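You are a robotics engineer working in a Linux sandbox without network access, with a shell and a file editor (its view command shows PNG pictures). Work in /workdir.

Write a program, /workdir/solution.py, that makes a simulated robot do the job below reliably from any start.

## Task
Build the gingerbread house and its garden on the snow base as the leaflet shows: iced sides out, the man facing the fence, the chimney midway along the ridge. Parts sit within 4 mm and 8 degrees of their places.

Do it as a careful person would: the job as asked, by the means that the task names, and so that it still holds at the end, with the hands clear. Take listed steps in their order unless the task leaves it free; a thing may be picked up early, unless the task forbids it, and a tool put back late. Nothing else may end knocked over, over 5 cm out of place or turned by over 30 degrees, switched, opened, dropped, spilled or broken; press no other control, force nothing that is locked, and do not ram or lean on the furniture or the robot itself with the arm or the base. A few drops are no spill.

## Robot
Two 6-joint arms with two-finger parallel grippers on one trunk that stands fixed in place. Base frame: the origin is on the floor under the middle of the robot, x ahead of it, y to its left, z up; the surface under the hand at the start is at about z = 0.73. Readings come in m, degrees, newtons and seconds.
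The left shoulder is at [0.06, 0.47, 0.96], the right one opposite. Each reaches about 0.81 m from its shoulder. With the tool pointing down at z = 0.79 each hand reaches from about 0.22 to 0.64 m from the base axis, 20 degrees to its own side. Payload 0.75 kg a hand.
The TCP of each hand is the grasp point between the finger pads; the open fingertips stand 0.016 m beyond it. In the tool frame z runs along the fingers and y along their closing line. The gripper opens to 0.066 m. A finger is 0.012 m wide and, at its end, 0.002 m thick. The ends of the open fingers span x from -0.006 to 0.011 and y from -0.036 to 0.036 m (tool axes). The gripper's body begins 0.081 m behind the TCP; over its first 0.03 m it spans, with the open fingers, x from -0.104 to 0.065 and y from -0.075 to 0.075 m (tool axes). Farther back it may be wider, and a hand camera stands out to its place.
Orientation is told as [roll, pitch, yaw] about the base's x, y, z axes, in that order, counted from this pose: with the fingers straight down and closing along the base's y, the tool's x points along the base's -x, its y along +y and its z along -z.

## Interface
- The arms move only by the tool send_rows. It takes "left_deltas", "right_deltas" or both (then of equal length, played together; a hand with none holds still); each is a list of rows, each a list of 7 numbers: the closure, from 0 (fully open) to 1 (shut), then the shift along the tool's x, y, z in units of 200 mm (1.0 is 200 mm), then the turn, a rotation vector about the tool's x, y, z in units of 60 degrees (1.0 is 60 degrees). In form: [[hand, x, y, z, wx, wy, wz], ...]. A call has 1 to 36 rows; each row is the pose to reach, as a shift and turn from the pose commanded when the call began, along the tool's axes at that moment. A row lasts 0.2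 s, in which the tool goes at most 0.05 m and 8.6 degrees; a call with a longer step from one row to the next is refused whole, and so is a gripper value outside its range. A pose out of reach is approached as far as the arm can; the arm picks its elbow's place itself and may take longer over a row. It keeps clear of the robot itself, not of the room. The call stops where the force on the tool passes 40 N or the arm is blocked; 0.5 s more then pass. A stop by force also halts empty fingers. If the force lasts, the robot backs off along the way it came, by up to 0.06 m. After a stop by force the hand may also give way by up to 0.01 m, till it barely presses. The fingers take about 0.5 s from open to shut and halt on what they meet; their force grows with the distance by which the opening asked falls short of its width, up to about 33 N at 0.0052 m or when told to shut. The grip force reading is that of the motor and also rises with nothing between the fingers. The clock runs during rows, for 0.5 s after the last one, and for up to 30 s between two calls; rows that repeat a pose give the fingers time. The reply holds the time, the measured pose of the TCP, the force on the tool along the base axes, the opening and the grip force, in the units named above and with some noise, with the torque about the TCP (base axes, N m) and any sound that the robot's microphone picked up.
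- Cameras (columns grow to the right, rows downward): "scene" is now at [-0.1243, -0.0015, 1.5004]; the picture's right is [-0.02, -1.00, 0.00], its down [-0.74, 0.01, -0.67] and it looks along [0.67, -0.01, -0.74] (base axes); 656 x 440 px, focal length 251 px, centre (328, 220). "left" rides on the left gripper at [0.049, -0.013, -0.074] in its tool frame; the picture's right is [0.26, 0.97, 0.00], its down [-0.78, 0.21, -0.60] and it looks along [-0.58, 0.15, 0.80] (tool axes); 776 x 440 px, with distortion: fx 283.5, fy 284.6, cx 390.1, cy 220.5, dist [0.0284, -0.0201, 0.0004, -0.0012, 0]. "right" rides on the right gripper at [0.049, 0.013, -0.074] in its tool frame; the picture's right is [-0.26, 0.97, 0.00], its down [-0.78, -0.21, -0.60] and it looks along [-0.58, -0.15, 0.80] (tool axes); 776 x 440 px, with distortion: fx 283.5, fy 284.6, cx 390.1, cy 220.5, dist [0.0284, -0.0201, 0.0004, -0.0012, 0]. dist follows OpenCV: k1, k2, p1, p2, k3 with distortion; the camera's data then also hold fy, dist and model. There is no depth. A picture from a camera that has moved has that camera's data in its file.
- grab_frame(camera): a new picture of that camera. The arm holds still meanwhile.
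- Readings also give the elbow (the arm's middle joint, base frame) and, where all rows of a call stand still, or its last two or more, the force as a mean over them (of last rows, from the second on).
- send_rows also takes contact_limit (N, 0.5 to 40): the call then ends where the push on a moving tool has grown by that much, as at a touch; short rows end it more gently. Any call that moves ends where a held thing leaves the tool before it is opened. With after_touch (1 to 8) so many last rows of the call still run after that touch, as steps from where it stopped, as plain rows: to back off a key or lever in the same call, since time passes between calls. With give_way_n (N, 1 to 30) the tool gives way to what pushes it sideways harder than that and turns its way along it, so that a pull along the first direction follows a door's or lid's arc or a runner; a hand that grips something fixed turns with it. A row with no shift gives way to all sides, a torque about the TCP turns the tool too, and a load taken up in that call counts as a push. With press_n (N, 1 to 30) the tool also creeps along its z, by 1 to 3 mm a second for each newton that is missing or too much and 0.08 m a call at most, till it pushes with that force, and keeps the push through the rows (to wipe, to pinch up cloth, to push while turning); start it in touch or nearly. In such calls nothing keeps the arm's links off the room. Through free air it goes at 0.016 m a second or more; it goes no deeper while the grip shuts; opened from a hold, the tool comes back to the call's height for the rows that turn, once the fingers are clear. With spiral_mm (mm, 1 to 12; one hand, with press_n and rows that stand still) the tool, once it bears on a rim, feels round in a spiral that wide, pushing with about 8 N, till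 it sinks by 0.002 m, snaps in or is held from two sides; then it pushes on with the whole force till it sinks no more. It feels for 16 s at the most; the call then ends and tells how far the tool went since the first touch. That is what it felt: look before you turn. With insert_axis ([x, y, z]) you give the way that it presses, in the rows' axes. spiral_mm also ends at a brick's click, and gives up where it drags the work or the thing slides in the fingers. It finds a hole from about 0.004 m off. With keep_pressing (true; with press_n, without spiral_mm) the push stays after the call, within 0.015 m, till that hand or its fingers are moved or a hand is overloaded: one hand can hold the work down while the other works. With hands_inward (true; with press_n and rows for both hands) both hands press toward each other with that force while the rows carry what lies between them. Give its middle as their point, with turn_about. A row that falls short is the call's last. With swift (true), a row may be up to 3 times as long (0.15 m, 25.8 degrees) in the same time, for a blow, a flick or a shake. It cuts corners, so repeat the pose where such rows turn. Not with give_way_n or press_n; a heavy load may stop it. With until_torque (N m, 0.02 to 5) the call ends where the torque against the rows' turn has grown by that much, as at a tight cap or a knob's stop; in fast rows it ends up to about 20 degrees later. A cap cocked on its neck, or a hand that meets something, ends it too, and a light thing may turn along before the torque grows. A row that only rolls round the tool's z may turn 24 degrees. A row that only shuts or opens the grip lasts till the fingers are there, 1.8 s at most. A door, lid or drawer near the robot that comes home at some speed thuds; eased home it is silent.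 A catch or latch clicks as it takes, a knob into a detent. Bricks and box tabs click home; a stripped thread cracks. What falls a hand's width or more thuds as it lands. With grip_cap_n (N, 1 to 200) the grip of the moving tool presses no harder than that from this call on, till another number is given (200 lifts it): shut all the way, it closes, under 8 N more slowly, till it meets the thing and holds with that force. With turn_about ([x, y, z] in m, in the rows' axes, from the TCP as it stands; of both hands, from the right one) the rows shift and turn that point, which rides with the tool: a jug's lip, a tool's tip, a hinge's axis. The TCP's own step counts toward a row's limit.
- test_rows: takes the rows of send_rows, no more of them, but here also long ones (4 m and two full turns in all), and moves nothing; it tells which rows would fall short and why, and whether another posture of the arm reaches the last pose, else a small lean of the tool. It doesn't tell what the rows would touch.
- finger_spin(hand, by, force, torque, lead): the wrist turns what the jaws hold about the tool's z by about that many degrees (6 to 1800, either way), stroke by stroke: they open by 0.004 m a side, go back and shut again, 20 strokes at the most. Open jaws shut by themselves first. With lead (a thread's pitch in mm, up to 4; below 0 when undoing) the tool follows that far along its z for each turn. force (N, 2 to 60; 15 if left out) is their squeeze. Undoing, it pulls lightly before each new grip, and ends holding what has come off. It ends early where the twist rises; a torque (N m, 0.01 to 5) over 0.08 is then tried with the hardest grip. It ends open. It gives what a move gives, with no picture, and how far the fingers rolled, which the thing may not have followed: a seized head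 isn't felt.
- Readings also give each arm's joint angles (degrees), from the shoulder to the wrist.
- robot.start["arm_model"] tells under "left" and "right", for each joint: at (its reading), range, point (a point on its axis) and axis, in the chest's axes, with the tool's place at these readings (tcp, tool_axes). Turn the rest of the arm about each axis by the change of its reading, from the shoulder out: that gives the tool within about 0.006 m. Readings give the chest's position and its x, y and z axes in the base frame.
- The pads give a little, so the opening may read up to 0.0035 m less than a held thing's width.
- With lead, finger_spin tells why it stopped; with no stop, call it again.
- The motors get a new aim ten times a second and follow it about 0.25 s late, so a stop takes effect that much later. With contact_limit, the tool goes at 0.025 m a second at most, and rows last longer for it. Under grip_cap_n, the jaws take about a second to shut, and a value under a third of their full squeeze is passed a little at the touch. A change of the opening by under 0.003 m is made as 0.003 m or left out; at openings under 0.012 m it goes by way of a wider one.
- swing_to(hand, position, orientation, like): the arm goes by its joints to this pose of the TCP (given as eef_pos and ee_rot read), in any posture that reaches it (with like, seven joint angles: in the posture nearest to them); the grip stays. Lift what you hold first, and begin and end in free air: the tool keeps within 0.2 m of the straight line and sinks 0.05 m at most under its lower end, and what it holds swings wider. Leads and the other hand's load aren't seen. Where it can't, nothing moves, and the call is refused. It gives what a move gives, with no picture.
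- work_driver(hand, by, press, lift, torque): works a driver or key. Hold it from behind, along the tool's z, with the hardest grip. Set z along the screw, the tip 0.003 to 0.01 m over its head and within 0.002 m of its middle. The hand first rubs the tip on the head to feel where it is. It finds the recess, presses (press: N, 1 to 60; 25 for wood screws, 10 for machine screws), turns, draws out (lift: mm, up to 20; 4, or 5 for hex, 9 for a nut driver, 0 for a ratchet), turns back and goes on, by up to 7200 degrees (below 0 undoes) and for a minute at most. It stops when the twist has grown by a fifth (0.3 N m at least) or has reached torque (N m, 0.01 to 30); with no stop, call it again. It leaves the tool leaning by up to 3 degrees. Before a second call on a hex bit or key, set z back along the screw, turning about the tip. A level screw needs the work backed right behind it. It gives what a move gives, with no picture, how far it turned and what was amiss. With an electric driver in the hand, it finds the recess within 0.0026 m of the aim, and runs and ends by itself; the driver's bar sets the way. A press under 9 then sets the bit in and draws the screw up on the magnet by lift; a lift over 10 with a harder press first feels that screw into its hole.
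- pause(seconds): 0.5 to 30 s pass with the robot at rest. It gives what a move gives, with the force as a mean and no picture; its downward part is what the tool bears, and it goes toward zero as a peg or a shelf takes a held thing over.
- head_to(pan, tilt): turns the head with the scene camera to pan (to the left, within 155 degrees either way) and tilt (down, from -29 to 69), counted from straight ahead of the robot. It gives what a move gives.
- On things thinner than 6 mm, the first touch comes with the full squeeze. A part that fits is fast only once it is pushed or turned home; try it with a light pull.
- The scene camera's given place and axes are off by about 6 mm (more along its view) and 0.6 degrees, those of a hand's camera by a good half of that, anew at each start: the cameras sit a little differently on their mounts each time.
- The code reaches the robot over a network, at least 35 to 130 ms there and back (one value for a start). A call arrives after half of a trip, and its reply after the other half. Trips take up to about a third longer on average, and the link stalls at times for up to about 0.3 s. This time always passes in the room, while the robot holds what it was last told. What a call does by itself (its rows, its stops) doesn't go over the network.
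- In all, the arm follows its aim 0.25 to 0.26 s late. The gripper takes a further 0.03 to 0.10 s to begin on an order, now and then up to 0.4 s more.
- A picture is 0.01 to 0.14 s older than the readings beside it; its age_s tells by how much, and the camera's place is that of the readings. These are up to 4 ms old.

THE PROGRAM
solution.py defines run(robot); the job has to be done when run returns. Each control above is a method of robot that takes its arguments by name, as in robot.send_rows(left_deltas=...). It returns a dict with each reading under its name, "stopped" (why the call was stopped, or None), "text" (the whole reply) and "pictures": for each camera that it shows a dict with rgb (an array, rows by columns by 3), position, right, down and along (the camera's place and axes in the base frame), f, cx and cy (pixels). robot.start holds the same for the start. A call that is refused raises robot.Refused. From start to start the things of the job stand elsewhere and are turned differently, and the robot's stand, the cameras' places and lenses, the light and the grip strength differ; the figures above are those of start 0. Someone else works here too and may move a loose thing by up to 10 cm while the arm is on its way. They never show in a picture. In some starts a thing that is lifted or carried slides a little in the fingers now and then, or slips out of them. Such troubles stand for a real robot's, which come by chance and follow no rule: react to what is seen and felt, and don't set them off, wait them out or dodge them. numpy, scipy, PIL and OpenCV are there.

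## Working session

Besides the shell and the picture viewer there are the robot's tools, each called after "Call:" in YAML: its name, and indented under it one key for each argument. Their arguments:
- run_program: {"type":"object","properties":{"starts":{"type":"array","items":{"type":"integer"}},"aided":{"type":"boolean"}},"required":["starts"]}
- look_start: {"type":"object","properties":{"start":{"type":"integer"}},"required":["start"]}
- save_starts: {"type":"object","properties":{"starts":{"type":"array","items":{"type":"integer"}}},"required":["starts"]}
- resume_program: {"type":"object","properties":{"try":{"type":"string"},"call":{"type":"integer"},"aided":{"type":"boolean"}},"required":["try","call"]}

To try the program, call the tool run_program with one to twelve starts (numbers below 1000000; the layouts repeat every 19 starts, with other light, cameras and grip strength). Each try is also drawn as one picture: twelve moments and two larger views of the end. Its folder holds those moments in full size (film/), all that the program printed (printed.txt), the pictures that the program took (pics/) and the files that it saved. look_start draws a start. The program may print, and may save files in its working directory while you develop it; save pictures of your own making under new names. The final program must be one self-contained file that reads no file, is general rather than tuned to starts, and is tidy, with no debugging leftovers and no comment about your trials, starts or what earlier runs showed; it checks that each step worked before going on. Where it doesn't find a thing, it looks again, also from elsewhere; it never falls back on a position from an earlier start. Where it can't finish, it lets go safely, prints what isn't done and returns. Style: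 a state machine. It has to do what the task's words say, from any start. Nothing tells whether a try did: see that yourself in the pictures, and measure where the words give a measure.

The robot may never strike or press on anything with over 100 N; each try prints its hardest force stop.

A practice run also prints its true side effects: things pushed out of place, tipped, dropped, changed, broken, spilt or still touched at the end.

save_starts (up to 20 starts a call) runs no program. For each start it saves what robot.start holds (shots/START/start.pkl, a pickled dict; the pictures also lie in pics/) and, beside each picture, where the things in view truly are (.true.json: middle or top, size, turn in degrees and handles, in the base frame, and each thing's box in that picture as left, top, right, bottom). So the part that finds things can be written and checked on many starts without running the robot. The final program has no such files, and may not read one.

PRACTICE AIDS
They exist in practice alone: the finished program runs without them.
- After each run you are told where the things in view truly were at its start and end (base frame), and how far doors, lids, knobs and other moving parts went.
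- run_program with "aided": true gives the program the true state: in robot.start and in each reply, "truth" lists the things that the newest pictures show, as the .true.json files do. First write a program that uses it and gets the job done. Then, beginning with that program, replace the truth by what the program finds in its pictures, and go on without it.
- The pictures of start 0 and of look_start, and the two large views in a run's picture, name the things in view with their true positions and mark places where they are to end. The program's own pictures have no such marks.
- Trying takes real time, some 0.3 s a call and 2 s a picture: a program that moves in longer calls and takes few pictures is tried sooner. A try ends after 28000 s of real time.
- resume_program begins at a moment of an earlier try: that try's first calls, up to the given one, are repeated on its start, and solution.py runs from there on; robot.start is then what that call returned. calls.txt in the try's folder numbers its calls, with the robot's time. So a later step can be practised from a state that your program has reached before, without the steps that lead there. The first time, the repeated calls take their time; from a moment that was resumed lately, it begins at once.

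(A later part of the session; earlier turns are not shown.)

```bash
cd /workdir; cat src/g_planning.py
```

```text
# ---------------------------------------------------------------- planning

def leaned(hand, tool, pivot, most=50.0, elbow=34.0, hinge=None):
    """The pose, leaning toward the shoulder about a point as little as reach asks, and that lean."""
    axis = unit(np.cross(pivot - SHOULDER[hand.name], Z))
    axis = axis if hinge is None else hinge * np.sign(hinge @ axis)

    def reaches(angle):
        q = backward(hand.name, turn_about(pivot, axis, angle) @ tool)
        return q is not None and np.degrees(q[2]) >= elbow

    low, high = 0.0, 0.0 if reaches(0) else most
    while high - low > 0.2:
        middle = (low + high) / 2
        low, high = (low, middle) if reaches(middle) else (middle, high)
    return turn_about(pivot, axis, high) @ tool, high


def above(hand, point, height, swivel=0.0):
    """A pose that looks down on a point, with the camera on the shoulder's side or swivelled."""
    outward = np.degrees(np.arctan2(*(point - SHOULDER[hand.name])[1::-1]))
    tool = shift(*point + Z * height) @ turn(Z, outward + swivel) @ pose(FINGERS_DOWN)
    return leaned(hand, tool, np.array(point, float), elbow=45.0)[0]


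def gazing(hand, point, azimuth, elevation, distance, overhand=False):
    """A pose whose camera sees a point past the finger tips, from under the hand or over it."""
    eye = camera_mount(hand.name)[:3, 3]
    sight = unit(TIP - eye)
    slant = np.degrees(np.arctan2(-sight[0], sight[2])) * (1 if overhand else -1)
    tool = turn(Z, azimuth) @ turn(Y, elevation - 90 - slant) @ turn(Z, 180 * overhand) @ pose(FINGERS_DOWN)
    return shift(*point) @ tool @ shift(*-eye - distance * sight)


def strain(q):
    """A cost for a posture near the ends of the joints' ranges."""
    if joint_margin(q) < 0:
        return np.inf
    degrees = np.degrees(q)
    return (max(0, 50 - degrees[2]) / 14) ** 2 + (max(0, 35 - degrees[4]) / 10) ** 2 \
        + (max(0, 12 - joint_margin(q)) / 6) ** 2 + (degrees[5] / 250) ** 2


class Obstacles:
    """Convex solids to keep clear of, each given as (pose, hulls)."""

    def __init__(self, solids):
        self.solids = [(inverse(place), hull, carry(place, hull.skin)) for place, hulls in solids for hull in hulls]
        self.bounds = np.array([(skin.min(0), skin.max(0)) for _, _, skin in self.solids])

    def clearance(self, solids, enough=20.0):
        """The least distance from other convex solids, up to enough."""
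        least = enough
        for place, hulls in solids:
            into = inverse(place)
            for hull in hulls:
                corners = carry(place, hull.corners)
                apart = np.maximum(self.bounds[:, 0] - corners.max(0), corners.min(0) - self.bounds[:, 1])
                for k in np.flatnonzero(apart.max(1) < least):
                    frame, other, skin = self.solids[k]
                    least = min(least, hull.distance(carry(into, skin)).min(),
                                other.distance(carry(frame, corners)).min())
        return least


def scenery(world, but=()):
    """All that stands on the table now."""
    return [(thing.world(), [thing.hull]) for thing in world.standing_things(but)] + [(np.eye(4), PLATFORM)]


def route(rig, hand, goal):
    """A joint path to a pose that keeps the arm and its load clear, no higher than need be."""
    start, other = hand.tool.world(), rig.world.other(hand)
    things, other_arm = Obstacles(scenery(rig.world, [hand.held])), Obstacles(other.body())
    berth = 8 if other.held else 20

    def room(tool):
        solids = hand.body(tool) + ([(tool @ hand.held.local, [hand.held.hull])] if hand.held else [])
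        return min(things.clearance(solids), other_arm.clearance(solids, 20 + berth) - berth)

    def risk(path):
        """Whether a path touches something, and how much room it lacks for comfort."""
        lacks = []
        for tool in (hand.tool_at(q) for q in paced(hand.name, path, 12.0)):
            near = [(free, np.linalg.norm(tool[:2, 3] - end[:2, 3])) for end, free in ends]
            least = min([2.0] + [free - 4 + 0.1 * away for free, away in near])
            comfort = min([16.0] + [free - 1.5 + 0.25 * away for free, away in near])
            lacks.append(np.array([least, comfort]) - room(tool))
        touch, lack = np.max(lacks, axis=0)
        return touch > 0, lack

    def via(tool, height, inward):
        if not height:
            return tool
        aside = inward * unit((SHOULDER[hand.name] - tool[:3, 3]) * (1, 1, 0))
        tool = shift(*aside + Z * max(0, height - tool[2, 3])) @ tool
        return leaned(hand, tool, tool[:3, 3], elbow=26.0)[0]

    if joint_margin(hand.solve(goal)) < -3:
        raise NoWay("out of reach")
    if not other.held and other_arm.clearance(hand.body(goal), berth) < berth:
        raise NoWay("the other arm is in the way")
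    ends, options = [(start, room(start)), (goal, room(goal))], []
    heights = min(start[2, 3], goal[2, 3]) + np.arange(30, 300, 30)
    for leave, arrive, height in [(0, 0, 0), *product((0, 130), (0, 130), heights)]:
        try:
            path = rig.line(hand, via(start, height, leave))
            last = rig.line(hand, goal, start=via(goal, height, arrive))
        except NoWay:
            continue
        path += list(np.linspace(path[-1], last[0], 12)[1:-1]) + last
        if min(joint_margin(q) for q in path) > min(-3, joint_margin(path[0]) - 1):
            touches, lack = risk(path)
            options.append((touches, lack + (leave + arrive) / 130, len(options), path))
            if not touches and lack <= 0 or height == heights[-1] and min(options)[:2] < (False, 5):
                break
    if not options or min(options)[0]:
        raise NoWay("no clear way")
    return min(options)[3]


class Spot:
    """Where a part goes and how it is held on its way there.

    It comes in along its own `way` from `hover` mm off, and its point `lead` engages over the last
    `depth` mm. The finger tips hold it `grip` mm above its foot. It fits onto its `mates`, and it
    is let go in the pose `let_go` so that the fingers clear the parts that stand `close`.
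    """

    def __init__(self, name, kind, local, hand, grip, depth=11.0, hover=28.0, way=-Y, lead=(0, -11, 0), mates=(),
                 spins=(0,)):
        self.name, self.kind, self.local, self.hand, self.grip = name, kind, local, hand, grip
        self.depth, self.hover, self.way, self.lead = depth, hover, way, np.array(lead, float)
        self.mates, self.spins, self.close, self.let_go = mates, spins, (), np.eye(4)
        self.part, self.done, self.tries = None, False, 0

    def variants(self):
        """The poses that look alike."""
        return [self.local @ turn(self.way, angle) for angle in self.spins]

    def nearest(self, local):
        return min(self.variants(), key=lambda variant: gap(variant, local)[1])

    def drift(self):
        """How far the parts that it fits onto stand beside their places, where it meets them."""
        point = carry(self.local, self.lead)
        drifts = [carry(mate.part.local @ inverse(mate.nearest(mate.part.local)), point) - point
                  for mate in self.mates]
        return np.mean(drifts or [np.zeros(3)], axis=0) * (1, 1, 0)

    def error(self, part, base):
        """The distance and angle by which a part is out of this place."""
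        local = inverse(base.world()) @ part.world()
        twist = to_twist(inverse(self.nearest(local) @ shift(*part.middle)) @ local @ shift(*part.middle))
        if self.kind == "lollipop":
            twist[5] = 0
        return np.linalg.norm(twist[:3]), np.degrees(np.linalg.norm(twist[3:]))


def leaflet():
    """The places on the base, in the order of the leaflet's steps."""
    sides, both_ways = {-1: "left", 1: "right"}, (0, 180)
    walls = [Spot(f"{sides[s]} wall", "wall", standing(45 * s, 35, 0, 90 * s), "left", 44) for s in sides]
    gables = [Spot(kind, kind, standing(0, y, 0, yaw), "left", 92, 33.0, 76.0, lead=(0, 16, 0), mates=walls, spins=spins)
              for kind, y, yaw, spins in (("back gable", 75, 180, (0,)), ("front gable", -5, 0, (0,)))]
    roofs = [Spot(f"{sides[s]} roof panel", "roof", on_slope(s), "left", grip, 10.0, way=-Z, lead=(0, 45, -3), mates=gables)
             for s, grip in zip(sides, (74, 80))]
    roofs[1].close, roofs[1].let_go = roofs[:1], turn_about((0, 10, -3), X, 6.5)
    chimney = Spot("chimney", "chimney", standing(0, 35, 113.5, 0), "right", 23, 9.0, lead=(0, 5, 0), mates=roofs,
                   spins=both_ways)
    forks = [Spot(f"{sides[s]} forked tree half", "forked tree", standing(102 * s, -40, 0, 0), "right", 16, spins=both_ways)
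             for s in sides]
    points = [Spot(f"{sides[s]} pointed tree half", "pointed tree", standing(102 * s, -40, 0, 90), "right", 51, 28.0, 64.0,
                   lead=(0, 14, 0), mates=[fork], spins=both_ways) for s, fork in zip(sides, forks)]
    for spot in points:
        spot.close, spot.let_go = spot.mates, shift(y=8)
    sweets = [Spot(f"{sides[s]} lollipop", "lollipop", shift(108 * s, 70, 46), "right", 0, 8.5, way=-Z, lead=(0, 0, -58),
                   spins=range(0, 360, 15)) for s in sides]
    for spot in sweets:
        spot.let_go = shift(z=3.5)
    man = Spot("man", "man", standing(-36, -52, 0, 0), "right", 33)
    man.let_go = turn_about((0, -5, 0), X, 5)
    fences = [Spot(f"{sides[s]} fence", "fence", standing(56 * s, -95, 0, 0), "right", 13) for s in sides]
    return walls + gables + roofs + [chimney] + forks + points + sweets + [man] + fences


class Grasp:
    """The tool's pose in a part's frame, and the part's width between the fingers.

    The tool may lean by `give` degrees to reach the part, and `sink` so far beyond it as to feel
    the top that it lies on. Only a `final` grasp puts a part in its place.
    """

    def __init__(self, tool, width, cost, play=16.0, give=0.0, sink=0.0, final=False):
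        self.tool, self.width, self.cost, self.opening = tool, width, cost, width + play
        self.give, self.sink, self.final = give, sink, final

    def depth(self, part):
        """How far the fingers reach over the part."""
        points = carry(inverse(self.tool), part.hull.skin)
        return TIP[2] - points[np.abs(points[:, 0]) < 30, 2].min()

    def sweep(self):
        """The gripper on its way to and from the part."""
        return [solid for back in (0, 25) for solid in gripper(self.tool @ shift(z=-back), self.opening)]


ON_BALL = shift(-TIP[0], 0, -10)


def pinch(tips, bearing, facing):
    """The tool with its tips at a point of a plate's faces; at a bearing of 0 it comes from the top."""
    return shift(*tips) @ turn(Z, bearing) @ turn(X, 90) @ turn(Z, facing) @ shift(*-TIP)


def grasps(spot):
    """The ways to hold a part so that it can be put in this place."""
    if spot.kind == "lollipop":
        return [Grasp(turn(Z, twirl) @ turn(X, 180) @ turn(Y, -tilt) @ ON_BALL, 22.0, (tilt / 35) ** 2, final=True)
                for twirl in range(0, 360, 15) for tilt in range(0, 51, 10)]
    found = []
    for facing in (0, 90, 180, 270) if spot.kind == "chimney" else (0, 180):
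        width = (32.0 if facing % 180 else 24.0) if spot.kind == "chimney" else 6.0
        for tilt, higher in product(range(-40, 41, 5), (0, 5, 10) if spot.kind == "man" else (0,)):
            tool = pinch((0, spot.grip + higher), 0, facing) @ turn_about(TIP, Y, -tilt)
            cost = (tilt / (32 if tilt > 0 else 20)) ** 2 + (higher / 8) ** 2
            found.append(Grasp(tool, width, cost, give=10.0, final=True))
    return found


# Where a part that lies flat can be pinched by its edges: middle, closing direction, width, play.
EDGES = {"wall": [((s * 50.1, 48), 0, 11.8, 5.5) for s in (-1, 1)],
         "back gable": [((s * 54.6, 17), 0, 10.8, 5.5) for s in (-1, 1)],
         "roof": [((s * 51.1, 45), 0, 13.8, 5.5) for s in (-1, 1)],
         "forked tree": [((0, 22), 0, 43, 14), ((0, -7), 0, 28, 14)],
         "pointed tree": [((0, 22), 0, 43, 14), ((0, 41), 0, 30, 14)],
         "man": [((0, 32), 0, 39, 14), ((0, 47), 0, 19, 12), ((0, 4), 0, 28, 14)],
         "fence": [((x, 11), 90, 44, 14) for x in (-13, 0, 13)]}
EDGES["front gable"] = EDGES["back gable"] + [((s * 37, 18), 0, 46, 12) for s in (-1, 1)]


def edge_grasps(part):
    found, angles = [], list(product(range(-40, 41, 10), range(-18, 19, 6), (0, 180), (0, 180)))
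    for (middle, closing, width, play), (tilt, sway, side, flip) in product(EDGES.get(part.name, ()), angles):
        rise = np.sin(np.radians(np.abs([tilt, sway])))
        depth = 2.5 - 5.2 * rise[0] - (width + play) / 2 * rise[1]
        if (width + play / 2) * rise[1] < 3.5:
            tool = (shift(*middle) @ turn(Z, closing - 90 + flip) @ turn(Y, side) @ shift(z=depth)
                    @ turn(X, sway) @ turn(Y, tilt) @ shift(*-TIP))
            cost = 1 + (tilt / 25) ** 2 + (sway / 9) ** 2 + np.linalg.norm(middle - part.middle[:2]) / 30
            found.append(Grasp(tool, width, cost, play, sink=2.0))
    return found


def face_grasps(part):
    """Grasps of a part's faces from all round it; of a lollipop, grasps of its stick."""
    if part.name == "lollipop":
        return [Grasp(shift(z=-down) @ turn(Z, twirl) @ turn(Y, 90 - tilt) @ turn(Z, flip) @ ON_BALL, 4.0,
                      (tilt / 40) ** 2 + abs(down - 42) / 10, play=20.0)
                for down, twirl, tilt, flip in product((24, 42), range(0, 360, 30), (0, 25, 50), (0, 180))]
    found, slab, steps = [], part.pieces[0], np.arange(-90.0, 90)
    for bearing, aside in product(range(0, 360, 30), range(-36, 37, 12)):
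        across, back = turn(Z, bearing)[:2, :2].T
        line = part.middle[:2] + aside * across - np.outer(steps, back)
        solid = np.all([slab.colour_at(slab.lower, line + side * across) >= 0 for side in (-3, 3)], axis=0)
        first, depth = solid.argmax(), 16 if part.radius < 50 else 22
        if solid[first:first + depth].all():
            cost = np.linalg.norm(line[first + depth] - part.middle[:2]) / 25
            found += [Grasp(pinch(line[first + depth], bearing, facing), slab.high - slab.low, cost, play=18.0)
                      for facing in (0, 180)]
    if part.name == "chimney":
        found += [Grasp(shift(y=26) @ turn(X, bearing) @ pinch((0, -3), 0, facing), 32.0, 0.5)
                  for bearing, facing in product(range(0, 360, 15), (90, 270))]
    return found


def ball_grasps(part):
    """Grasps of a lollipop's ball from any side but that of its stick."""
    tools = [turn(Z, twirl) @ turn(X, 180) @ turn(Y, tilt) @ turn(Z, roll) @ shift(-TIP[0], 0, -11.5)
             for twirl, tilt, roll in product(range(0, 360, 15), range(45, 136, 15), range(0, 360, 15))]
    return [Grasp(tool, 22.0, 3 * tool[2, 1] ** 2 + tool[2, 2] ** 2, play=12.0)
            for tool in tools if abs(tool[2, 1]) < 0.55] if part.name == "lollipop" else []


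def crowding(room):
    return np.inf if room < -1 else (max(0, 9 - room) / 4) ** 2 + 4 * max(0, 1.5 - room)


def cheapest(options, more):
< truncated lines 290-296 >
...best


def taking(hand, part, grasp):
    """The tool's pose for taking a part, and its lean: a plate in a slot follows a little of that."""
    tool = part.world() @ grasp.tool
    return leaned(hand, tool, carry(tool, TIP), grasp.give, 38.0, part.world()[:3, 0]) if grasp.give else (tool, 0.0)


def reaching(hand, part, grasp):
    tool, lean = taking(hand, part, grasp)
    return grasp.cost + strain(hand.solve(tool)) + strain(hand.solve(shift(z=22) @ tool)) / 2 + (lean / 3) ** 2


def squeezing_in(hand, part, grasp, obstacles):
    tool = taking(hand, part, grasp)[0]
    return crowding(min(obstacles.clearance(hand.body(tool @ shift(z=-back), grasp.opening), 9) for back in (0, 20)))


def placing(world, hand, spot, grasp, obstacles):
    """The cost of putting a part in its place by a grasp, and the best of the place's variants."""
    options = []
    for local in spot.variants():
        seat = world.base.world() @ local @ spot.let_go
        tools = [seat @ shift(*-spot.way * back) @ grasp.tool for back in (2, spot.depth + 18)]
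        options.append((sum(strain(hand.solve(tool)) for tool in tools) * 0.75, local, tools[0]))
    cost, best = cheapest(options, lambda _, tool: crowding(obstacles.clearance(hand.body(tool, grasp.width + 8), 9)))
    return cost, best and best[0]


def final_grasps(world, hand, spot, obstacles):
    """The costs of and the grasps by which a hand can put a part in its place."""
    rated = [(grasp.cost + placing(world, hand, spot, grasp, obstacles)[0], grasp) for grasp in grasps(spot)]
    return sorted((entry for entry in rated if entry[0] < np.inf), key=lambda entry: entry[0])


def plan_pick(world, part, spot, obstacles):
    """The cheapest way to take a part, as its cost and (hand, grasp); a final grasp if one will do."""
    def direct(hand, grasp):
        cost = squeezing_in(hand, part, grasp, obstacles)
        return cost + placing(world, hand, spot, grasp, obstacles)[0] if cost < np.inf else cost

    def rated(some):
        return [(reaching(hand, part, grasp) + world.rng.random() * spot.tries, hand, grasp)
                for hand, grasp in product(world.hands.values(), some)]

    best = cheapest(rated(grasps(spot)), direct)
    if best[0] < 25 or not any(final_grasps(world, hand, spot, obstacles) for hand in world.hands.values()):
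        return best
    some = edge_grasps(part) + ball_grasps(part) + (face_grasps(part) if part.name != "lollipop" else [])
    cost, found = cheapest(rated(some), lambda hand, grasp: squeezing_in(hand, part, grasp, obstacles))
    return min(best, (cost + 25, found), key=lambda entry: entry[0])


def plan_handover(world, giver, spot, obstacles):
    """The other hand's grasp of the held part, and the pose in which the part is held out to it."""
    part, taker = giver.held, world.other(giver)
    hold = Grasp(inverse(part.local), giver.grasp.width, 0.0, giver.grasp.opening - giver.grasp.width)

    def clash(holding, grasp):
        return crowding(holding.clearance(grasp.sweep(), 15) / 1.5 - 2)

    def taking_back(grasp):
        following = Obstacles(grasp.sweep())
        return min(25, cheapest(givers[:12], lambda final: clash(following, final))[0])

    takers, givers = (final_grasps(world, hand, spot, obstacles) for hand in (taker, giver))
    holding = Obstacles(hold.sweep())
    options = [(cost + clash(holding, grasp), grasp) for cost, grasp in takers]
    for grasp in face_grasps(part) if takers or givers else ():
        cost = grasp.cost + clash(holding, grasp) + 8
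        if cost < np.inf:
            options.append((cost + taking_back(grasp), grasp))

    def meeting(grasp, place):
        arms = giver.body(place @ hold.tool), taker.body(place @ grasp.tool @ shift(z=-20))
        rooms = [Obstacles(arms[k]).clearance(arms[1 - k][-1:], 45) for k in (0, 1)]
        return crowding(min(*rooms, obstacles.clearance(arms[0] + arms[1], 45)) / 3 - 6)

    places = [pose(rotation, world.rng.uniform((290, -130, 890), (400, 130, 1030))) @ shift(*-part.middle)
              for rotation in Rotation.random(1200, random_state=world.rng).as_matrix()]
    places = [(strain(giver.solve(place @ hold.tool)) + (place[2, 3] - 890) / 70, place) for place in places]
    places = [(cost + strain(giver.solve(place @ hold.tool @ shift(z=-50))), place) for cost, place in places if cost < 8]
    meetings = [(cost + more + sum(strain(taker.solve(place @ grasp.tool @ shift(z=-back))) for back in (0, 70)), grasp, place)
                for cost, grasp in sorted(options, key=lambda entry: entry[0])[:8] for more, place in places]
    return cheapest(meetings, meeting)[1]


def plan_set_down(world, hand):
    """The tool's pose that brings the held part down onto a free, level patch."""
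    part, options = hand.held, []
    standing = Obstacles(scenery(world, [part, world.mat, world.table, world.base, *world.racks.values()])
                         + world.other(hand).body())
    everything = Obstacles(scenery(world, [part]))
    points = carry(world.mat.world(), lifted(np.mgrid[-120:121:40, -360:361:40].reshape(2, -1).T, 0))
    for point, swivel in product(np.c_[points[:, :2], world.heights(points[:, :2])], (-60, 0, 60)):
        tool = above(hand, point, 40.0, swivel)
        lowest = min(carry(tool @ part.local, part.hull.corners)[:, 2].min(), carry(tool, TIP)[2] - 3)
        tool = shift(z=point[2] + 1.5 - lowest) @ tool
        options.append((strain(hand.solve(tool)) + np.linalg.norm((point - SHOULDER[hand.name])[:2]) / 100, tool))

    def crowded(tool):
        solids = hand.body(tool) + [(tool @ part.local, [part.hull])]
        return crowding(standing.clearance(solids, 72) / 8 - 1) if everything.clearance(solids, 1) > 0 else np.inf

    return cheapest(options, crowded)[1]


def plan_watch(world, worker, part, place, tools):
    """Poses for the idle hand, best first, whose camera adds to what the worker's tells of a part.

    The worker takes these tool poses, and holds the part at that place in the first of them.
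    """
    watcher = world.other(worker)
    near_worker = Obstacles([solid for tool in tools for solid in worker.body(tool, worker.grasp.opening)])
    near_things = Obstacles(scenery(world))
    fixed = [(thing.world(), thing.pieces) for thing in world.things if thing.located and thing is not part]
    fixed += worker.body(tools[0])

    def information(hand, tool, more=()):
        into = inverse(tool @ hand.camera.local)
        others = [(into @ where, pieces) for where, pieces in [*fixed, *more]]
        return Outline(hand.view, into @ place, part.pieces, others, limit=80).information(into @ place)

    known = information(worker, tools[0]) / 4 + np.linalg.inv(about(part.middle, spread(3, 5)))
    levers = np.array([adjoint(shift(*-corner))[:3] for corner in part.hull.corners])
    point, options = carry(place, part.middle) - 12 * Z, []
    views = product(range(0, 360, 20), (22, 32, 42), (165, 200, 245, 290), (False, True))
    for k, tool in enumerate([watcher.tool.world()] + [gazing(watcher, point, *view) for view in views]):
        cost = strain(watcher.solve(tool)) / 2 + 0.7 * bool(k)
        if cost < np.inf:
            body = watcher.body(tool, FULL_OPENING)
            cost += crowding((near_worker.clearance(body, 45) - 20) / 2.5) + crowding(near_things.clearance(body, 30) - 18)
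        if cost < 8:
            doubt = np.linalg.inv(known + information(watcher, tool, body))
            options.append((cost + 2 * np.log(np.einsum("pij,jk,pik->p", levers, doubt, levers).mean()), k, tool))
    return [tool for _, _, tool in sorted(options)]


def in_sight(view, solids, points):
    """Which points, given like the solids in a camera's frame, it shows well."""
    shown = (points[:, 2] > 40) & view.inside(view.pixels(points), 25) & (np.linalg.norm(points, axis=1) < 420)
    shown[shown] = cast(points[shown], solids)[0] > 0.98
    return shown


def plan_look(world, points, weights, earlier=()):
    """Hands and poses, best first, that show the most weight of some points, from a new side."""
    points, weights = points[np.argsort(-weights)[:250]], np.sort(weights)[::-1][:250]
    nearness = np.exp(-(np.linalg.norm(points[:, None] - points, axis=-1) / 90) ** 2)
    target, options = points[(nearness @ weights).argmax()], []
    things = [(thing.world(), thing.pieces) for thing in world.standing_things([world.table, world.backdrop])]
    obstacles = Obstacles(scenery(world))
    for hand, *view in product(world.hands.values(), range(0, 360, 30), (40, 60, 80), (195, 260), (False, True)):
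        tool = gazing(hand, target, *view)
        cost = strain(hand.solve(tool)) / 2 + view[2] / 130 + (80 - view[1]) / 60
        if cost < 8:
            body, camera = hand.body(tool, FULL_OPENING), tool @ hand.camera.local
            cost += crowding(obstacles.clearance(body, 30) - 18)
            cost += sum(4 * np.exp((unit(eye - target) @ unit(camera[:3, 3] - target) - 1) * 6) for eye in earlier)
        if cost < 12:
            solids = [(inverse(camera) @ place, pieces) for place, pieces in things + body]
            shown = in_sight(hand.view, solids, carry(inverse(camera), points))
            options.append((cost - 6 * np.log(weights @ shown + 1e-9), len(options), hand, tool))
    return [option[2:] for option in sorted(options)]


class Search:
    """Points on the table, weighted by how likely a missing part is to lie there unseen."""

    def __init__(self, world, part, overview):
        grid = carry(world.mat.world(), lifted(np.mgrid[-200:241:16, -480:481:16].reshape(2, -1).T, 0))[:, :2]
        self.part, self.points = part, np.c_[grid, world.heights(grid) + 6]
        self.least = 60 if part.name == "lollipop" else part.radius ** 2 / 8
        self.cameras, self.patches, self.clues = [], [], None
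        self.weights = self.round(part.centre(), 60)
        for _, point in overview.blobs(part.colour, 2 * self.least):
            self.weights += self.round(point, 25) * 3

    def round(self, point, radius):
        return 1 / (1 + (np.linalg.norm((self.points - point)[:, :2], axis=1) / radius) ** 2) ** 2

    def take_in(self, clues):
        """Ticks off what a picture shows; tells whether it holds a new patch of the part's colour."""
        self.clues = clues
        self.cameras.append(clues.camera)
        self.weights[in_sight(clues.view, clues.solids, carry(inverse(clues.camera), self.points))] *= 0.05
        patches = [point for _, point in sorted(clues.blobs(self.part.colour, self.least), key=lambda blob: -blob[0])
                   if self.round(point, 20).max() > 0.5 and all(np.linalg.norm(point - old) > 25 for old in self.patches)]
        self.patches += patches[:1]
        return bool(patches)


# The base is slid into each arm's reach by shut finger tips that sit in two of its free slots.

PINS = {side: [np.array([side * 106, -40, -6.0]), np.array([side * 68, -95, -6.0])] for side in (-1, 1)}
STAGES = {"left": (112.0, -90.0), "right": (0.0, -38.0)}


def stage(world, name):
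    """Where the base has to be for one hand to build on it."""
    mat, (y, yaw) = world.mat.world(), STAGES[name]
    x = max(425.0, mat[0, 3] - MAT_SIZE[0] / 2 + 68)
    return shift(x, y, mat[2, 3] + BASE_THICKNESS) @ turn(Z, yaw)


def slide_path(world, start, goal, swing):
    """Poses of the base on its way to a goal's position, turning by a swing and keeping between the racks."""
    low, high = (pick(carry(world.racks[name].world(), world.racks[name].hull.corners)[:, 1])
                 for pick, name in ((max, "garden rack"), (min, "plate rack")))
    count, path = int(max(abs(swing) / 4, gap(start, goal)[0] / 9)) + 2, []
    for k in np.linspace(0, 1, count):
        turned = turn(Z, swing * k) @ pose(start[:3, :3])
        half = carry(turned, world.base.hull.corners)[:, 1].max() + 8
        x, y, z = start[:3, 3] + (goal[:3, 3] - start[:3, 3]) * (k, k, 0)
        path.append(shift(x, y + (np.clip(y, low + half, high - half) - y) * min(1, 6 * k), z) @ turned)
    return path


class Pin:
    """How one hand's shut fingers stand in a slot of the base."""

    def __init__(self, hand, point, flip, tilt, sway):
        self.hand, self.point = hand, point
        self.cost = (tilt / 25) ** 2 + (sway / 10) ** 2
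        self.local = (shift(*point) @ turn(X, sway) @ turn(Y, tilt * np.sign(point[0])) @ turn(Z, flip)
                      @ pose(FINGERS_DOWN) @ shift(*-TIP))

    def tool(self, base):
        return leaned(self.hand, base @ self.local, carry(base, self.point), 40.0, 42.0)[0]

    def rate(self, path, built):
        """Adds the cost of following the base, on which the built parts stand."""
        self.tools = [self.tool(base) for base in path]
        joints = [self.hand.solve(tool) for tool in self.tools]
        self.cost += max(strain(q) for q in joints)
        if self.cost < np.inf:
            in_base = [inverse(base) @ tool for base, tool in zip(path, self.tools)]
            self.cost += max((tool[1, 2] / 0.25) ** 2 + (tool[0, 2] / 0.5) ** 2 for tool in in_base)
            self.cost += crowding(min(built.clearance(gripper(tool, 0.0), 14) for tool in in_base) - 5)
            self.cost += np.inf if np.abs(np.diff(joints, axis=0)).max() > 2 else 0
        return self


def plan_slide(world, goal, spots):
    """A path of the base toward a goal, as far as two pins can take it, and those pins."""
    start, options = world.base.world(), []
    placed = [(spot.part.local, [spot.part.hull]) for spot in spots if spot.done]
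    built = Obstacles(placed + [(shift(z=-100), [world.base.hull])])
    free = {side: [point for point in points if built.clearance([(shift(*point), FINGERS[1][:1])]) > 0]
            for side, points in PINS.items()}
    wanted = wrap(heading(goal) - heading(start))
    for share in (1, 0.75, 0.5, 0.33, 0.2, -0.4):
        if abs(wanted * share) > 115 or share < 0 and abs(wanted) < 130:
            continue
        path = slide_path(world, start, goal, wanted * share)
        few = [path[k] for k in np.linspace(0, len(path) - 1, 4).astype(int)]
        for side in (-1, 1):
            left, right = (sorted((Pin(hand, point, flip, tilt, sway).rate(few, built) for point in free[s]
                                   for flip in (0, 180) for tilt in (0, 15, 30) for sway in (0, 12)),
                                  key=lambda pin: pin.cost)[:8]
                           for hand, s in zip(world.hands.values(), (side, -side)))
            for a, b in ((a, b) for a in left for b in right if a.cost + b.cost < np.inf):
                room = min(Obstacles(gripper(one, 0.0)).clearance(gripper(two, 0.0), 50)
                           for one, two in zip(a.tools, b.tools))
                cost = a.cost + b.cost + crowding((room - 20) / 3) + 12 * (1 - share)
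                options.append((cost + 300 / np.linalg.norm(a.point - b.point), len(options), path, (a, b)))
    if not options or min(options)[0] == np.inf:
        raise NoWay("the base is out of reach")
    return min(options)[2:]
```

```bash
cd /workdir; cat src/e_world.py; cat exp/x_lol.py; cat build.sh; cat exp/lol2.py
```

```text
# ---------------------------------------------------------------- the kit and its leaflet

def standing(x, y, z, yaw):
    """A plate on edge; at a yaw of 0 its iced face looks along -y."""
    return shift(x, y, z) @ turn(Z, yaw) @ turn(X, 90)


def on_slope(side):
    return standing(0, 35, 118, 90 * side) @ turn(X, -45) @ shift(0, -92, 3)


SHAPES = {"wall": wall_shape(), "front gable": gable_shape(True), "back gable": gable_shape(False),
          "roof": roof_shape(), "chimney": chimney_shape(), "forked tree": tree_shape(True),
          "pointed tree": tree_shape(False), "lollipop": lollipop_shape(), "man": man_shape(),
          "fence": fence_shape()}

ONE_SIDED = ("wall", "front gable", "man", "fence")

# The racks stand on the mat, and the parts are packed into them like this.
RACKS = {
    "plate rack": (shift(5, 300, 14), rack_shape(300, 150, [rectangle(x, 0, 8, 128) for x in range(-130, 131, 52)])),
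    "garden rack": (shift(-11, -313, 14), rack_shape(250, 200, [rectangle(x, 0, 8, 180) for x in (-105, -40, 25)]
                                                  + [rectangle(90, 57, 8, 66)])),
    "block": (shift(145, -315.5, 30), [Slab(rectangle(0, 0, 24, 105), -30, 0, WHITE, flank=SHADE,
                                            holes=[disc(0, y, 2.7, 8) for y in (-32.5, 32.5)])])}
PACKING = [("wall", "plate rack", standing(-130, 0, -3, -90)), ("wall", "plate rack", standing(-78, 0, -3, -90)),
           ("roof", "plate rack", standing(-26, 0, -14, -90)), ("roof", "plate rack", standing(26, 0, -14, -90)),
           ("back gable", "plate rack", standing(78, 0, -14, -90)),
           ("front gable", "plate rack", standing(130, 0, -14, -90)),
           ("chimney", "garden rack", standing(95, -45, 0, -90)), ("man", "garden rack", standing(90, 57, -3, -90))]
for side in (-1, 1):
    PACKING += [("fence", "garden rack", standing(-105, 49 * side, -3, -90)),
                ("forked tree", "garden rack", standing(-40, 45 * side, -3, -90)),
                ("pointed tree", "garden rack", standing(25, 45 * side, -14, -90)),
                ("lollipop", "block", shift(0, 32.5 * side, 28))]

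TABLE_HEIGHT, MAT_SIZE, MAT_THICKNESS, BASE_THICKNESS = 730.0, (314, 842), 8.0, 16.0
FLEX = spread(1.0, 0.35)
TIP = np.array([3.7, 0, 16])


def lying(shifts, turns):
    """The spread of a thing that rests flat on a level top."""
    return spread((shifts, shifts, 0.2), (0.08, 0.08, turns))


# Ever wider allowances for a thing's having moved since it was last seen.
RESTING = (lying(0.3, 0.1), lying(6, 3), lying(30, 10))
STANDING = (spread(0.2, 0.3), spread(3, 5))
SLIDING = (spread((0.25, 0.1, 0.25), (0.25, 0.5, 0.12)), spread((2.5, 0.1, 2.5), (2.5, 5, 1.2)),
           spread((7, 0.1, 7), (3, 15, 1.5)))


def gripper(tool, opening):
    return [(tool, PALM)] + [(tool @ shift(y=side * opening / 2), FINGERS[side]) for side in (-1, 1)]


class Part(Thing):
    """A piece of the kit. A lollipop is loose in its block and rolls, so it is always looked for."""

    def __init__(self, belief, kind, rack, local):
        super().__init__(belief, kind, SHAPES[kind], rack, local, spread(0.8, 1.2))
        self.radius = np.linalg.norm(self.hull.corners - self.middle, axis=1).max()
        self.colour = RED if kind == "lollipop" else GREEN if "tree" in kind else BROWN
        self.located, self.strayed, self.searches = kind != "lollipop", False, 0


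class Hand:
    """The frames of one hand, from its joints to its camera."""

    def __init__(self, belief, name):
        self.name, self.opening, self.held, self.grasp = name, FULL_OPENING, None, None
        self.view, self.calibrations, self.squeeze = None, 0, 0.0
        self.joints = Joints(belief, name)
        self.tool = Frame(belief, self.joints, np.eye(4), FLEX)
        self.camera = Frame(belief, self.tool, camera_mount(name), spread((2, 2, 4.5), 0.25))

    def place_at(self, read):
        """Takes new joint readings; what was known of the arm's flex fades as it moves."""
        memory = np.exp(-np.linalg.norm(read - self.joints.read) / 1.5)
        self.joints.read = read
        self.tool.local = from_twist(to_twist(self.tool.local) * memory)
        self.joints.belief.loosen(self.tool, FLEX * (1 - memory ** 2), memory)

    def grips(self):
        return self.squeeze > 2.5 and self.opening > 1.5

    def solve(self, tool):
        """The joint readings at which the tool truly has this pose, or None."""
        q = backward(self.name, tool @ inverse(self.tool.local))
        return None if q is None else q - self.joints.offset

    def tool_at(self, read):
        return forward(self.name, read + self.joints.offset) @ self.tool.local

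    def body(self, tool=None, opening=None):
        """The solids of the gripper and the forearm: as they are now, or for a pose of the tool."""
        tool = self.tool.world() if tool is None else tool
        solids, q = gripper(tool, self.opening if opening is None else opening), backward(self.name, tool)
        if q is not None:
            _, points, axes = chain(self.name, q)
            solids.append((pose(np.c_[np.cross(axes[2], axes[3]), axes[2], axes[3]], points[3]), ARM))
        return solids


class World:
    """Everything on the table, and the looking that keeps its places up to date."""

    def __init__(self):
        self.belief, self.rng = Belief(), np.random.default_rng(0)
        self.hands = {name: Hand(self.belief, name) for name in HANDS}
        self.head = SimpleNamespace(view=None, camera=Frame(self.belief, None, np.eye(4), spread(6, 0.6)))
        top = TABLE_HEIGHT + MAT_THICKNESS
        mat = [Slab(rectangle(0, 0, *MAT_SIZE), -MAT_THICKNESS, 0, MAT, step=8)]
        self.mat = Thing(self.belief, "mat", mat, None, shift(470, 30, top), spread((70, 30, 3), (0.1, 0.1, 3)))
        self.base = Thing(self.belief, "base", base_shape(), self.mat, shift(z=BASE_THICKNESS), lying(80, 30))
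        self.base.located = False
        self.racks = {name: Thing(self.belief, name, pieces, self.mat, local, lying(3, 1))
                      for name, (local, pieces) in RACKS.items()}
        self.parts = [Part(self.belief, kind, self.racks[rack], local) for kind, rack, local in PACKING]
        self.things = [self.mat, self.base, *self.racks.values(), *self.parts]
        self.table, self.backdrop = (
            Thing(self.belief, name, [Slab(outline, -30, high, WOOD, step=80)], self.mat, np.eye(4), spread(0, 0))
            for name, outline, high in (("table", rectangle(0, 0, 900, 1500), -MAT_THICKNESS),
                                        ("backdrop", rectangle(MAT_SIZE[0] / 2 + 200, 0, 160, 1500), 260)))

    def other(self, hand):
        return next(other for other in self.hands.values() if other is not hand)

    def holder(self):
        return next((hand for hand in self.hands.values() if hand.held), None)

    def slacks(self, thing):
        if any(hand.held is thing for hand in self.hands.values()):
            return [about(inverse(thing.local) @ shift(*TIP), slack) for slack in SLIDING]
        return STANDING if thing in self.parts else RESTING[:1] if thing is self.mat else RESTING

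    def lose(self, part):
        part.settle(self.mat, inverse(self.mat.world()) @ part.world(), spread(5, 10))
        part.located, part.searches = False, 0

    def standing_things(self, but=()):
        return [thing for thing in self.things + [self.table, self.backdrop] if thing.located and thing not in but]

    def surroundings(self, camera, but=None):
        """All that a camera may see besides one thing, in the camera's frame."""
        solids = [(thing.world(), thing.pieces) for thing in self.standing_things([but, self.table, self.backdrop])]
        solids += [solid for hand in self.hands.values() for solid in hand.body()] + [(np.eye(4), PLATFORM)]
        into = inverse(camera.world())
        return [(into @ place, pieces) for place, pieces in solids]

    def heights(self, points):
        """The height of the topmost surface at some places on the table."""
        eye, loads = np.r_[points.mean(0), TABLE_HEIGHT + 1e5], [hand.held for hand in self.hands.values()]
        solids = [(shift(*-eye) @ thing.world(), thing.pieces) for thing in self.standing_things([self.backdrop, *loads])]
        return np.maximum(eye[2] - 1e5 * cast(lifted(points - eye[:2], -1e5), solids)[0], TABLE_HEIGHT)

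    def floor(self, near, reach=120):
        """A function that gives the height of the broad tops under points near a place."""
        grid = np.mgrid[-reach:reach + 1:2, -reach:reach + 1:2].reshape(2, -1).T + near[:2]
        heights = cv2.erode(self.heights(grid).reshape(reach + 1, -1), np.ones((5, 5)))

        def height(points):
            cells = np.clip((points[..., :2] - near[:2] + reach + 1) // 2, 0, reach).astype(int)
            return heights[cells[..., 0], cells[..., 1]]
        return height

    def match(self, sight, thing, slack=0.0):
        expected = inverse(sight.camera.world()) @ thing.world()
        prior = self.belief.doubt(sight.camera, thing) + slack
        return Match(sight.view, expected, prior, thing.pieces, self.surroundings(sight.camera, thing), self.rng)

    def observe(self, sights, thing, slacks=(0.0,)):
        """Refines a thing's place, and all that hangs on it; returns the evidence that it is there."""
        options = []
        for rank, slack in enumerate(slacks):
            matches = [self.match(sight, thing, slack) for sight in sights]
            options.append((sum(match.evidence for match in matches) - 3 * rank, -rank, matches))
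            if all(match.settled() for match in matches):
                break
        evidence, rank, matches = max(options)
        if evidence <= 0:
            return evidence
        self.belief.loosen(thing, slacks[-rank])
        total = 0.0
        for k in np.argsort([-match.evidence for match in matches]):
            match = self.match(sights[k], thing) if total else matches[k]
            total += match.evidence
            if match.evidence > 0:
                self.belief.absorb(sights[k].camera, thing, match.place, match.prior, match.covariance)
        return total

    def hunt(self, sights, thing, guesses, doubt):
        """Tries guesses of a thing's place on its parent, and observes it at the best of them."""
        before, options = thing.local, []
        for guess in guesses:
            thing.settle(thing.parent, guess, doubt)
            matches = [self.match(sight, thing) for sight in sights]
            match, sight = max(zip(matches, sights), key=lambda pair: pair[0].evidence)
            found = to_twist(inverse(thing.world()) @ sight.camera.world() @ match.place)
            options.append((sum(match.evidence for match in matches), -len(options),
                            guess @ from_twist(doubt @ np.linalg.solve(match.prior, found))))
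        thing.settle(thing.parent, max(options)[2] if max(options)[0] > 0 else before, doubt)
        return self.observe(sights, thing)

    def rethink_hold(self, hand):
        """Looks in both hands' pictures for the held part swung round the fingers, or turned over."""
        part = hand.held
        guesses = [turn_about(TIP, Y, angle) @ part.local for angle in (0, -25, 25, -50, 50)]
        guesses += [part.local @ turn_about(part.middle, axis, 180)
                    for axis in ((X, Y, Z) if part.name == "roof" else (Y,) if part.name in ONE_SIDED else ())]
        return self.hunt(list(self.hands.values()), part, guesses, about(part.middle, spread(3, 6)))

    def clues(self, sight):
        table = (inverse(sight.camera.world()) @ self.table.world(), self.table.pieces)
        return Clues(sight.view, sight.camera.world(), self.surroundings(sight.camera) + [table])

    def identify(self, part, clues, near):
        """Puts a part where it best explains some pictures near a point; returns the evidence."""
        sketch, doubt = Sketch(part.pieces, part.middle, part.radius, part.colour), about(part.middle, spread(2.5, 4))
        guesses = sketch.guesses(clues, self.floor(near), near, self.rng)
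        evidence = [sum(Match(clue.view, inverse(clue.camera) @ guess, doubt, part.pieces, clue.solids, self.rng).evidence
                        for clue in clues) for guess in guesses]
        part.settle(self.mat, inverse(self.mat.world()) @ guesses[np.argmax(evidence)], doubt)
        part.strayed = True
        return max(evidence)

    def calibrate(self, hand):
        """Finds how the camera sits on the hand from the finger tips in its picture."""
        prior = self.belief.doubt(hand.camera, hand.tool)
        tips = [FingerTip(side, hand.opening) for side in (-1, 1)]
        match = Match(hand.view, inverse(hand.camera.local), prior, tips, [], self.rng)
        if match.quality >= 0.6:
            self.belief.absorb(hand.camera, hand.tool, match.place, prior, match.covariance)
        return match.quality >= 0.6


def dev_setup(b):
    for s in b.spots:
        if s.kind != 'lollipop': s.tries = TRIES
    left = [1]
    def review(b):
        if not left[0]: return b.finish
        left[0] -= 1
        for s in b.spots:
            if s.kind == 'lollipop' and s.done: s.done, s.tries = False, 4
        return b.choose
    Builder.review = review
MAX_CALLS = 520
PARTIAL = True
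#!/bin/sh
# build.sh [final] [extra file]
cd /workdir
if [ "$1" = final ]; then cat src/[a-y]_*.py > solution.py; else cat src/[a-z]_*.py $1 > solution.py; fi
python3 -c "import solution"
import sys; sys.path.insert(0,'/workdir')
from dev import *; from dev import _true_error
np.set_printoptions(precision=1,suppress=True,linewidth=220)
for name in sys.argv[1:]:
    r=Run(name); S=r.L['states']
    for k,s in enumerate(S):
        if s[0]=='release' and 'lolli' in s[1]:
            n=s[2]; b=r.builder(n+2,'inspect'); hand=b.hand; hn=hand.name; spot=b.spot; B=b.world.base.world()
            def tool(m): return inverse(B)@hand.tool_at(read_joints(r.calls[m-1][2],hn))
            last=[m for m in range(n) if r.calls[m][0]=='send_rows'][-1]+1
            T0,T1=tool(last),tool(n+1)
            def est(m0,m1):
                out=[]
                for m in range(m0,m1+1):
                    o=[o for o in r.obs if o['n']==m and o['name']=='lollipop']; ob=[o for o in r.obs if o['n']==m and o['name']=='base']
                    if o and ob:
                        L=inverse(spot.local)@inverse(ob[-1]['place'])@o[-1]['place']; out.append((r.camera(m)==hn,L[:3,3],carry(L,(0,0,-58))[:2]))
                return sorted(out,key=lambda e:-e[0])
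            e=est(n-1,n); tr=lambda m: _true_error(spot,r.calls[m-1][2].get('truth',[]))
            t0,t1=tr(n),tr(n+4)
            ballT=carry(inverse(T0),spot.local[:3,3]+e[0][1])
            print(name[-2:],n,hn[0],'x',T0[:2,0],'z%.0f'%np.degrees(np.arccos(-T0[2,2])),'own',e[0][1],e[0][2],'oth',e[1][1][:2] if len(e)>1 else '','true',t0[[0,1,2,4]] if t0 is not None else None,'jump',carry(T1,TIP)-carry(T0,TIP),'inT',ballT,'=>',t1[[0,1,4]] if t1 is not None else None)
```

```bash
cd /workdir; cat exp/nud.py; cat src/z_dev.py | head -120; ls runs | tail -8
```

```text
import sys; sys.path.insert(0,'/workdir')
from dev import *
np.set_printoptions(precision=2,suppress=True,linewidth=220)
r=Run(sys.argv[1]); hn=sys.argv[2]
for a in sys.argv[3:]:
  lo,hi=map(int,a.split('-')); print()
  for n in range(lo,hi+1):
    c=r.calls[n-1]
    if c[0]!='send_rows' or hn+'_deltas' not in c[1]: continue
    p=[x for x in r.calls[:n-1] if hn+'_joint angles' in x[2]][-1]
    q0,q1=read_joints(p[2],hn),read_joints(c[2],hn); d=np.array(c[1][hn+'_deltas'][-1][1:])*np.repeat([200,np.radians(60)],3)
    dq=backward(hn,forward(hn,q0)@from_twist(d))-q0
    print(n,len(c[1][hn+'_deltas']),'cmd',np.degrees(dq),'got',np.degrees(q1-q0),'dt%.1f'%(c[2]['t']-p[2]['t']))
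# ================================================================ development recorder
import pickle, time, traceback, sys, builtins, io, zlib, base64
np.set_printoptions(precision=1, suppress=True, linewidth=200)
LOG = dict(calls=[], obs=[], states=[], snaps={})
TRUTH = {}
NOTES = []
_T0 = time.time()
_out = None


def print(*a, **k):
    global _out
    if _out is None: _out = open('trace.txt', 'w')
    builtins.print(*a, file=_out, flush=True)
    if a and str(a[0]).startswith(('blocked', 'not done')): NOTES.append('%s %s' % (TAP.n, ' '.join(map(str, a)).replace('blocked: ', '')[:34])) if not globals().get('PARTIAL') or a[0][0] == 'b' or 'lol' in str(a) else 0


class Tap:
    def __init__(s, robot):
        s.robot, s.start, s.Refused, s.n, s.t = robot, robot.start, robot.Refused, 0, 0
        LOG['start'] = s.strip(robot.start)

    def strip(s, r):
        r = dict(r)
        if r.get('pictures'): r['pictures'] = {c: {k: v for k, v in p.items() if k != 'rgb'} for c, p in r['pictures'].items()}
        return r

    def __getattr__(s, name):
        if name.startswith('__'): raise AttributeError(name)
        def f(**kw):
            r = getattr(s.robot, name)(**kw); s.n += 1; s.t = r.get('t', s.t)
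            LOG['calls'].append((name, kw, s.strip(r)))
            if name == 'grab_frame': LAST[kw['camera']] = s.n
            if r.get('truth'): TRUTH['now'] = r['truth']; TRUTH['n'] = s.n
            if r.get('stopped'): print('   STOP', s.n, r['stopped'])
            for l in r.get('text', '').split('\n'):
                if 'heard' in l: print('   TEXT', s.n, l); NOTES.append('%d %s' % (s.n, l[7:22]))
            return r
        return f


LAST = {}
def _brief(M): return np.r_[M[:3, 3], np.degrees(to_twist(M)[3:])]
def _who(sight): return getattr(sight, 'name', 'scene')


def _true_error(spot, truth):
    """True offset of the part nearest to a spot, in the base's frame: x y z, yaw, tilt."""
    b = [t for t in truth if t['name'] == 'snow base']
    if not b: return None
    B = shift(*np.array(b[0]['centre']) * 1000 + (0, 0, 8)) @ turn(Z, b[0]['yaw'])
    key = {'wall': 'side wall', 'man': 'gingerbread man'}.get(spot.kind, spot.kind)
    pts = np.vstack([p.cloud(5.0) for p in SHAPES[spot.kind]]); want = carry(spot.local, (pts.min(0) + pts.max(0)) / 2)
    c = [(np.linalg.norm(d), d, t) for t in truth if key in t['name'] for d in [carry(inverse(B), np.array(t['centre']) * 1000) - want]]
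    if not c: return None
    n, d, t = min(c, key=lambda e: e[0])
    if spot.kind == 'lollipop' and n > 190: return None
    return np.r_[d, wrap(2 * (t['yaw'] - b[0]['yaw'] - heading(spot.local))) / 2 * (spot.kind != 'lollipop'), t['tilt']]


def _wrap_observe():
    old_match, old, old_hunt, old_id = World.match, World.observe, World.hunt, World.identify
    seen = {}
    def match(self, sight, thing, slack=0.0):
        m = old_match(self, sight, thing, slack); seen.setdefault(_who(sight), []).append(m); return m
    def observe(self, sights, thing, *a, **k):
        seen.clear()
        before = [inverse(s.camera.world()) @ thing.world() for s in sights]
        e = old(self, sights, thing, *a, **k); text = ''
        for s, b in zip(sights, before):
            now = inverse(s.camera.world()) @ thing.world(); ms = seen.get(_who(s))
            if not ms: continue
            m = min(ms[::-1], key=lambda m: gap(m.place, now)[0] + gap(m.place, now)[1] - m.evidence / 10)
            if m.expected_support < 1: continue
            d = _brief(inverse(b @ shift(*thing.middle)) @ m.place @ shift(*thing.middle))
            text += ' | #%d%s e%.0f q%.2f s%.0f z%.1f d%.1f/%.1f' % (LAST.get(_who(s), 0), _who(s)[0], m.evidence, m.quality, m.expected_support, m.surprise, np.linalg.norm(d[:3]), np.linalg.norm(d[3:]))
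            px = m.outline.project(m.place)[0] if len(m.outline.points) else np.zeros((0, 2))
            LOG['obs'].append(dict(n=LAST.get(_who(s), 0), name=thing.name, px=px.astype(np.float16), fit=getattr(m, 'fitting', None), place=m.place, before=b, ok=e > 0 and m.evidence > 0))
        if text: print('      %s %s%s' % (thing.name, 'ok' if e > 0 else 'NO', text))
        return e
    def identify(self, part, clues, near):
        e = old_id(self, part, clues, near); print('    identify', part.name, 'near', near, 'e%.0f' % e, part.centre(), part.world()[:3, 2] * 10, _truth_of(part)); return e
    World.match, World.observe, World.identify = match, observe, identify


def _truth_of(part):
    key = {'wall': 'side wall', 'man': 'gingerbread man'}.get(part.name, part.name)
    c = [(np.linalg.norm(np.array(t['centre']) * 1000 - part.centre()), k, t) for k, t in enumerate(TRUTH.get('now', [])) if key in t['name']]
    return 'true %s %s %s' % (np.array(min(c)[2]['centre']) * 1000, min(c)[2]['yaw'], min(c)[2]['tilt']) if c else ''


def _statics(world):
    out = {}
    for k, t in enumerate(world.things + [world.table, world.backdrop]): out['p%d' % k] = t.pieces; out['h%d' % k] = t.hull
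    return out


def _snapshot(b):
    ids = {id(v): k for k, v in _statics(b.world).items()}
    for s in (*b.world.hands.values(), b.world.head):
        if s.view is not None: ids[id(s.view)] = 'v' + _who(s)
    class P(pickle.Pickler):
        def persistent_id(s, o): return 'c:' + o.__name__ if isinstance(o, type) and o.__module__ == World.__module__ and o.__name__ in globals() else 'none' if isinstance(o, Clues) else 'robot' if o is b.rig.robot else ids.get(id(o))
    f = io.BytesIO(); P(f).dump((b.__dict__, dict(LAST))); return zlib.compress(f.getvalue())


def restore(data, robot, view=lambda who, n: None):
    table = dict(_statics(World()), robot=robot, none=None)
    class U(pickle.Unpickler):
        def persistent_load(s, k): return globals()[k[2:]] if k[:2] == 'c:' else table.get(k)
    b = Builder.__new__(Builder); b.__dict__, last = U(io.BytesIO(zlib.decompress(data))).load()
    for s in (*b.world.hands.values(), b.world.head): s.view = view(_who(s), last.get(_who(s)))
    return b


def _wrap_state(name):
    old = getattr(Builder, name)
    def state(self, *a):
        print('%s [%s] call %d t=%.0f real=%.0f cpu=%.0f' % (name.upper(), self.spot and self.spot.name, TAP.n, TAP.t, time.time() - _T0, time.process_time()))
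        LOG['states'].append((name, self.spot and self.spot.name, TAP.n))
018_start2
018_start4
018_start8
019_start2
020_start0
020_start17
021_start0
021_start17
```

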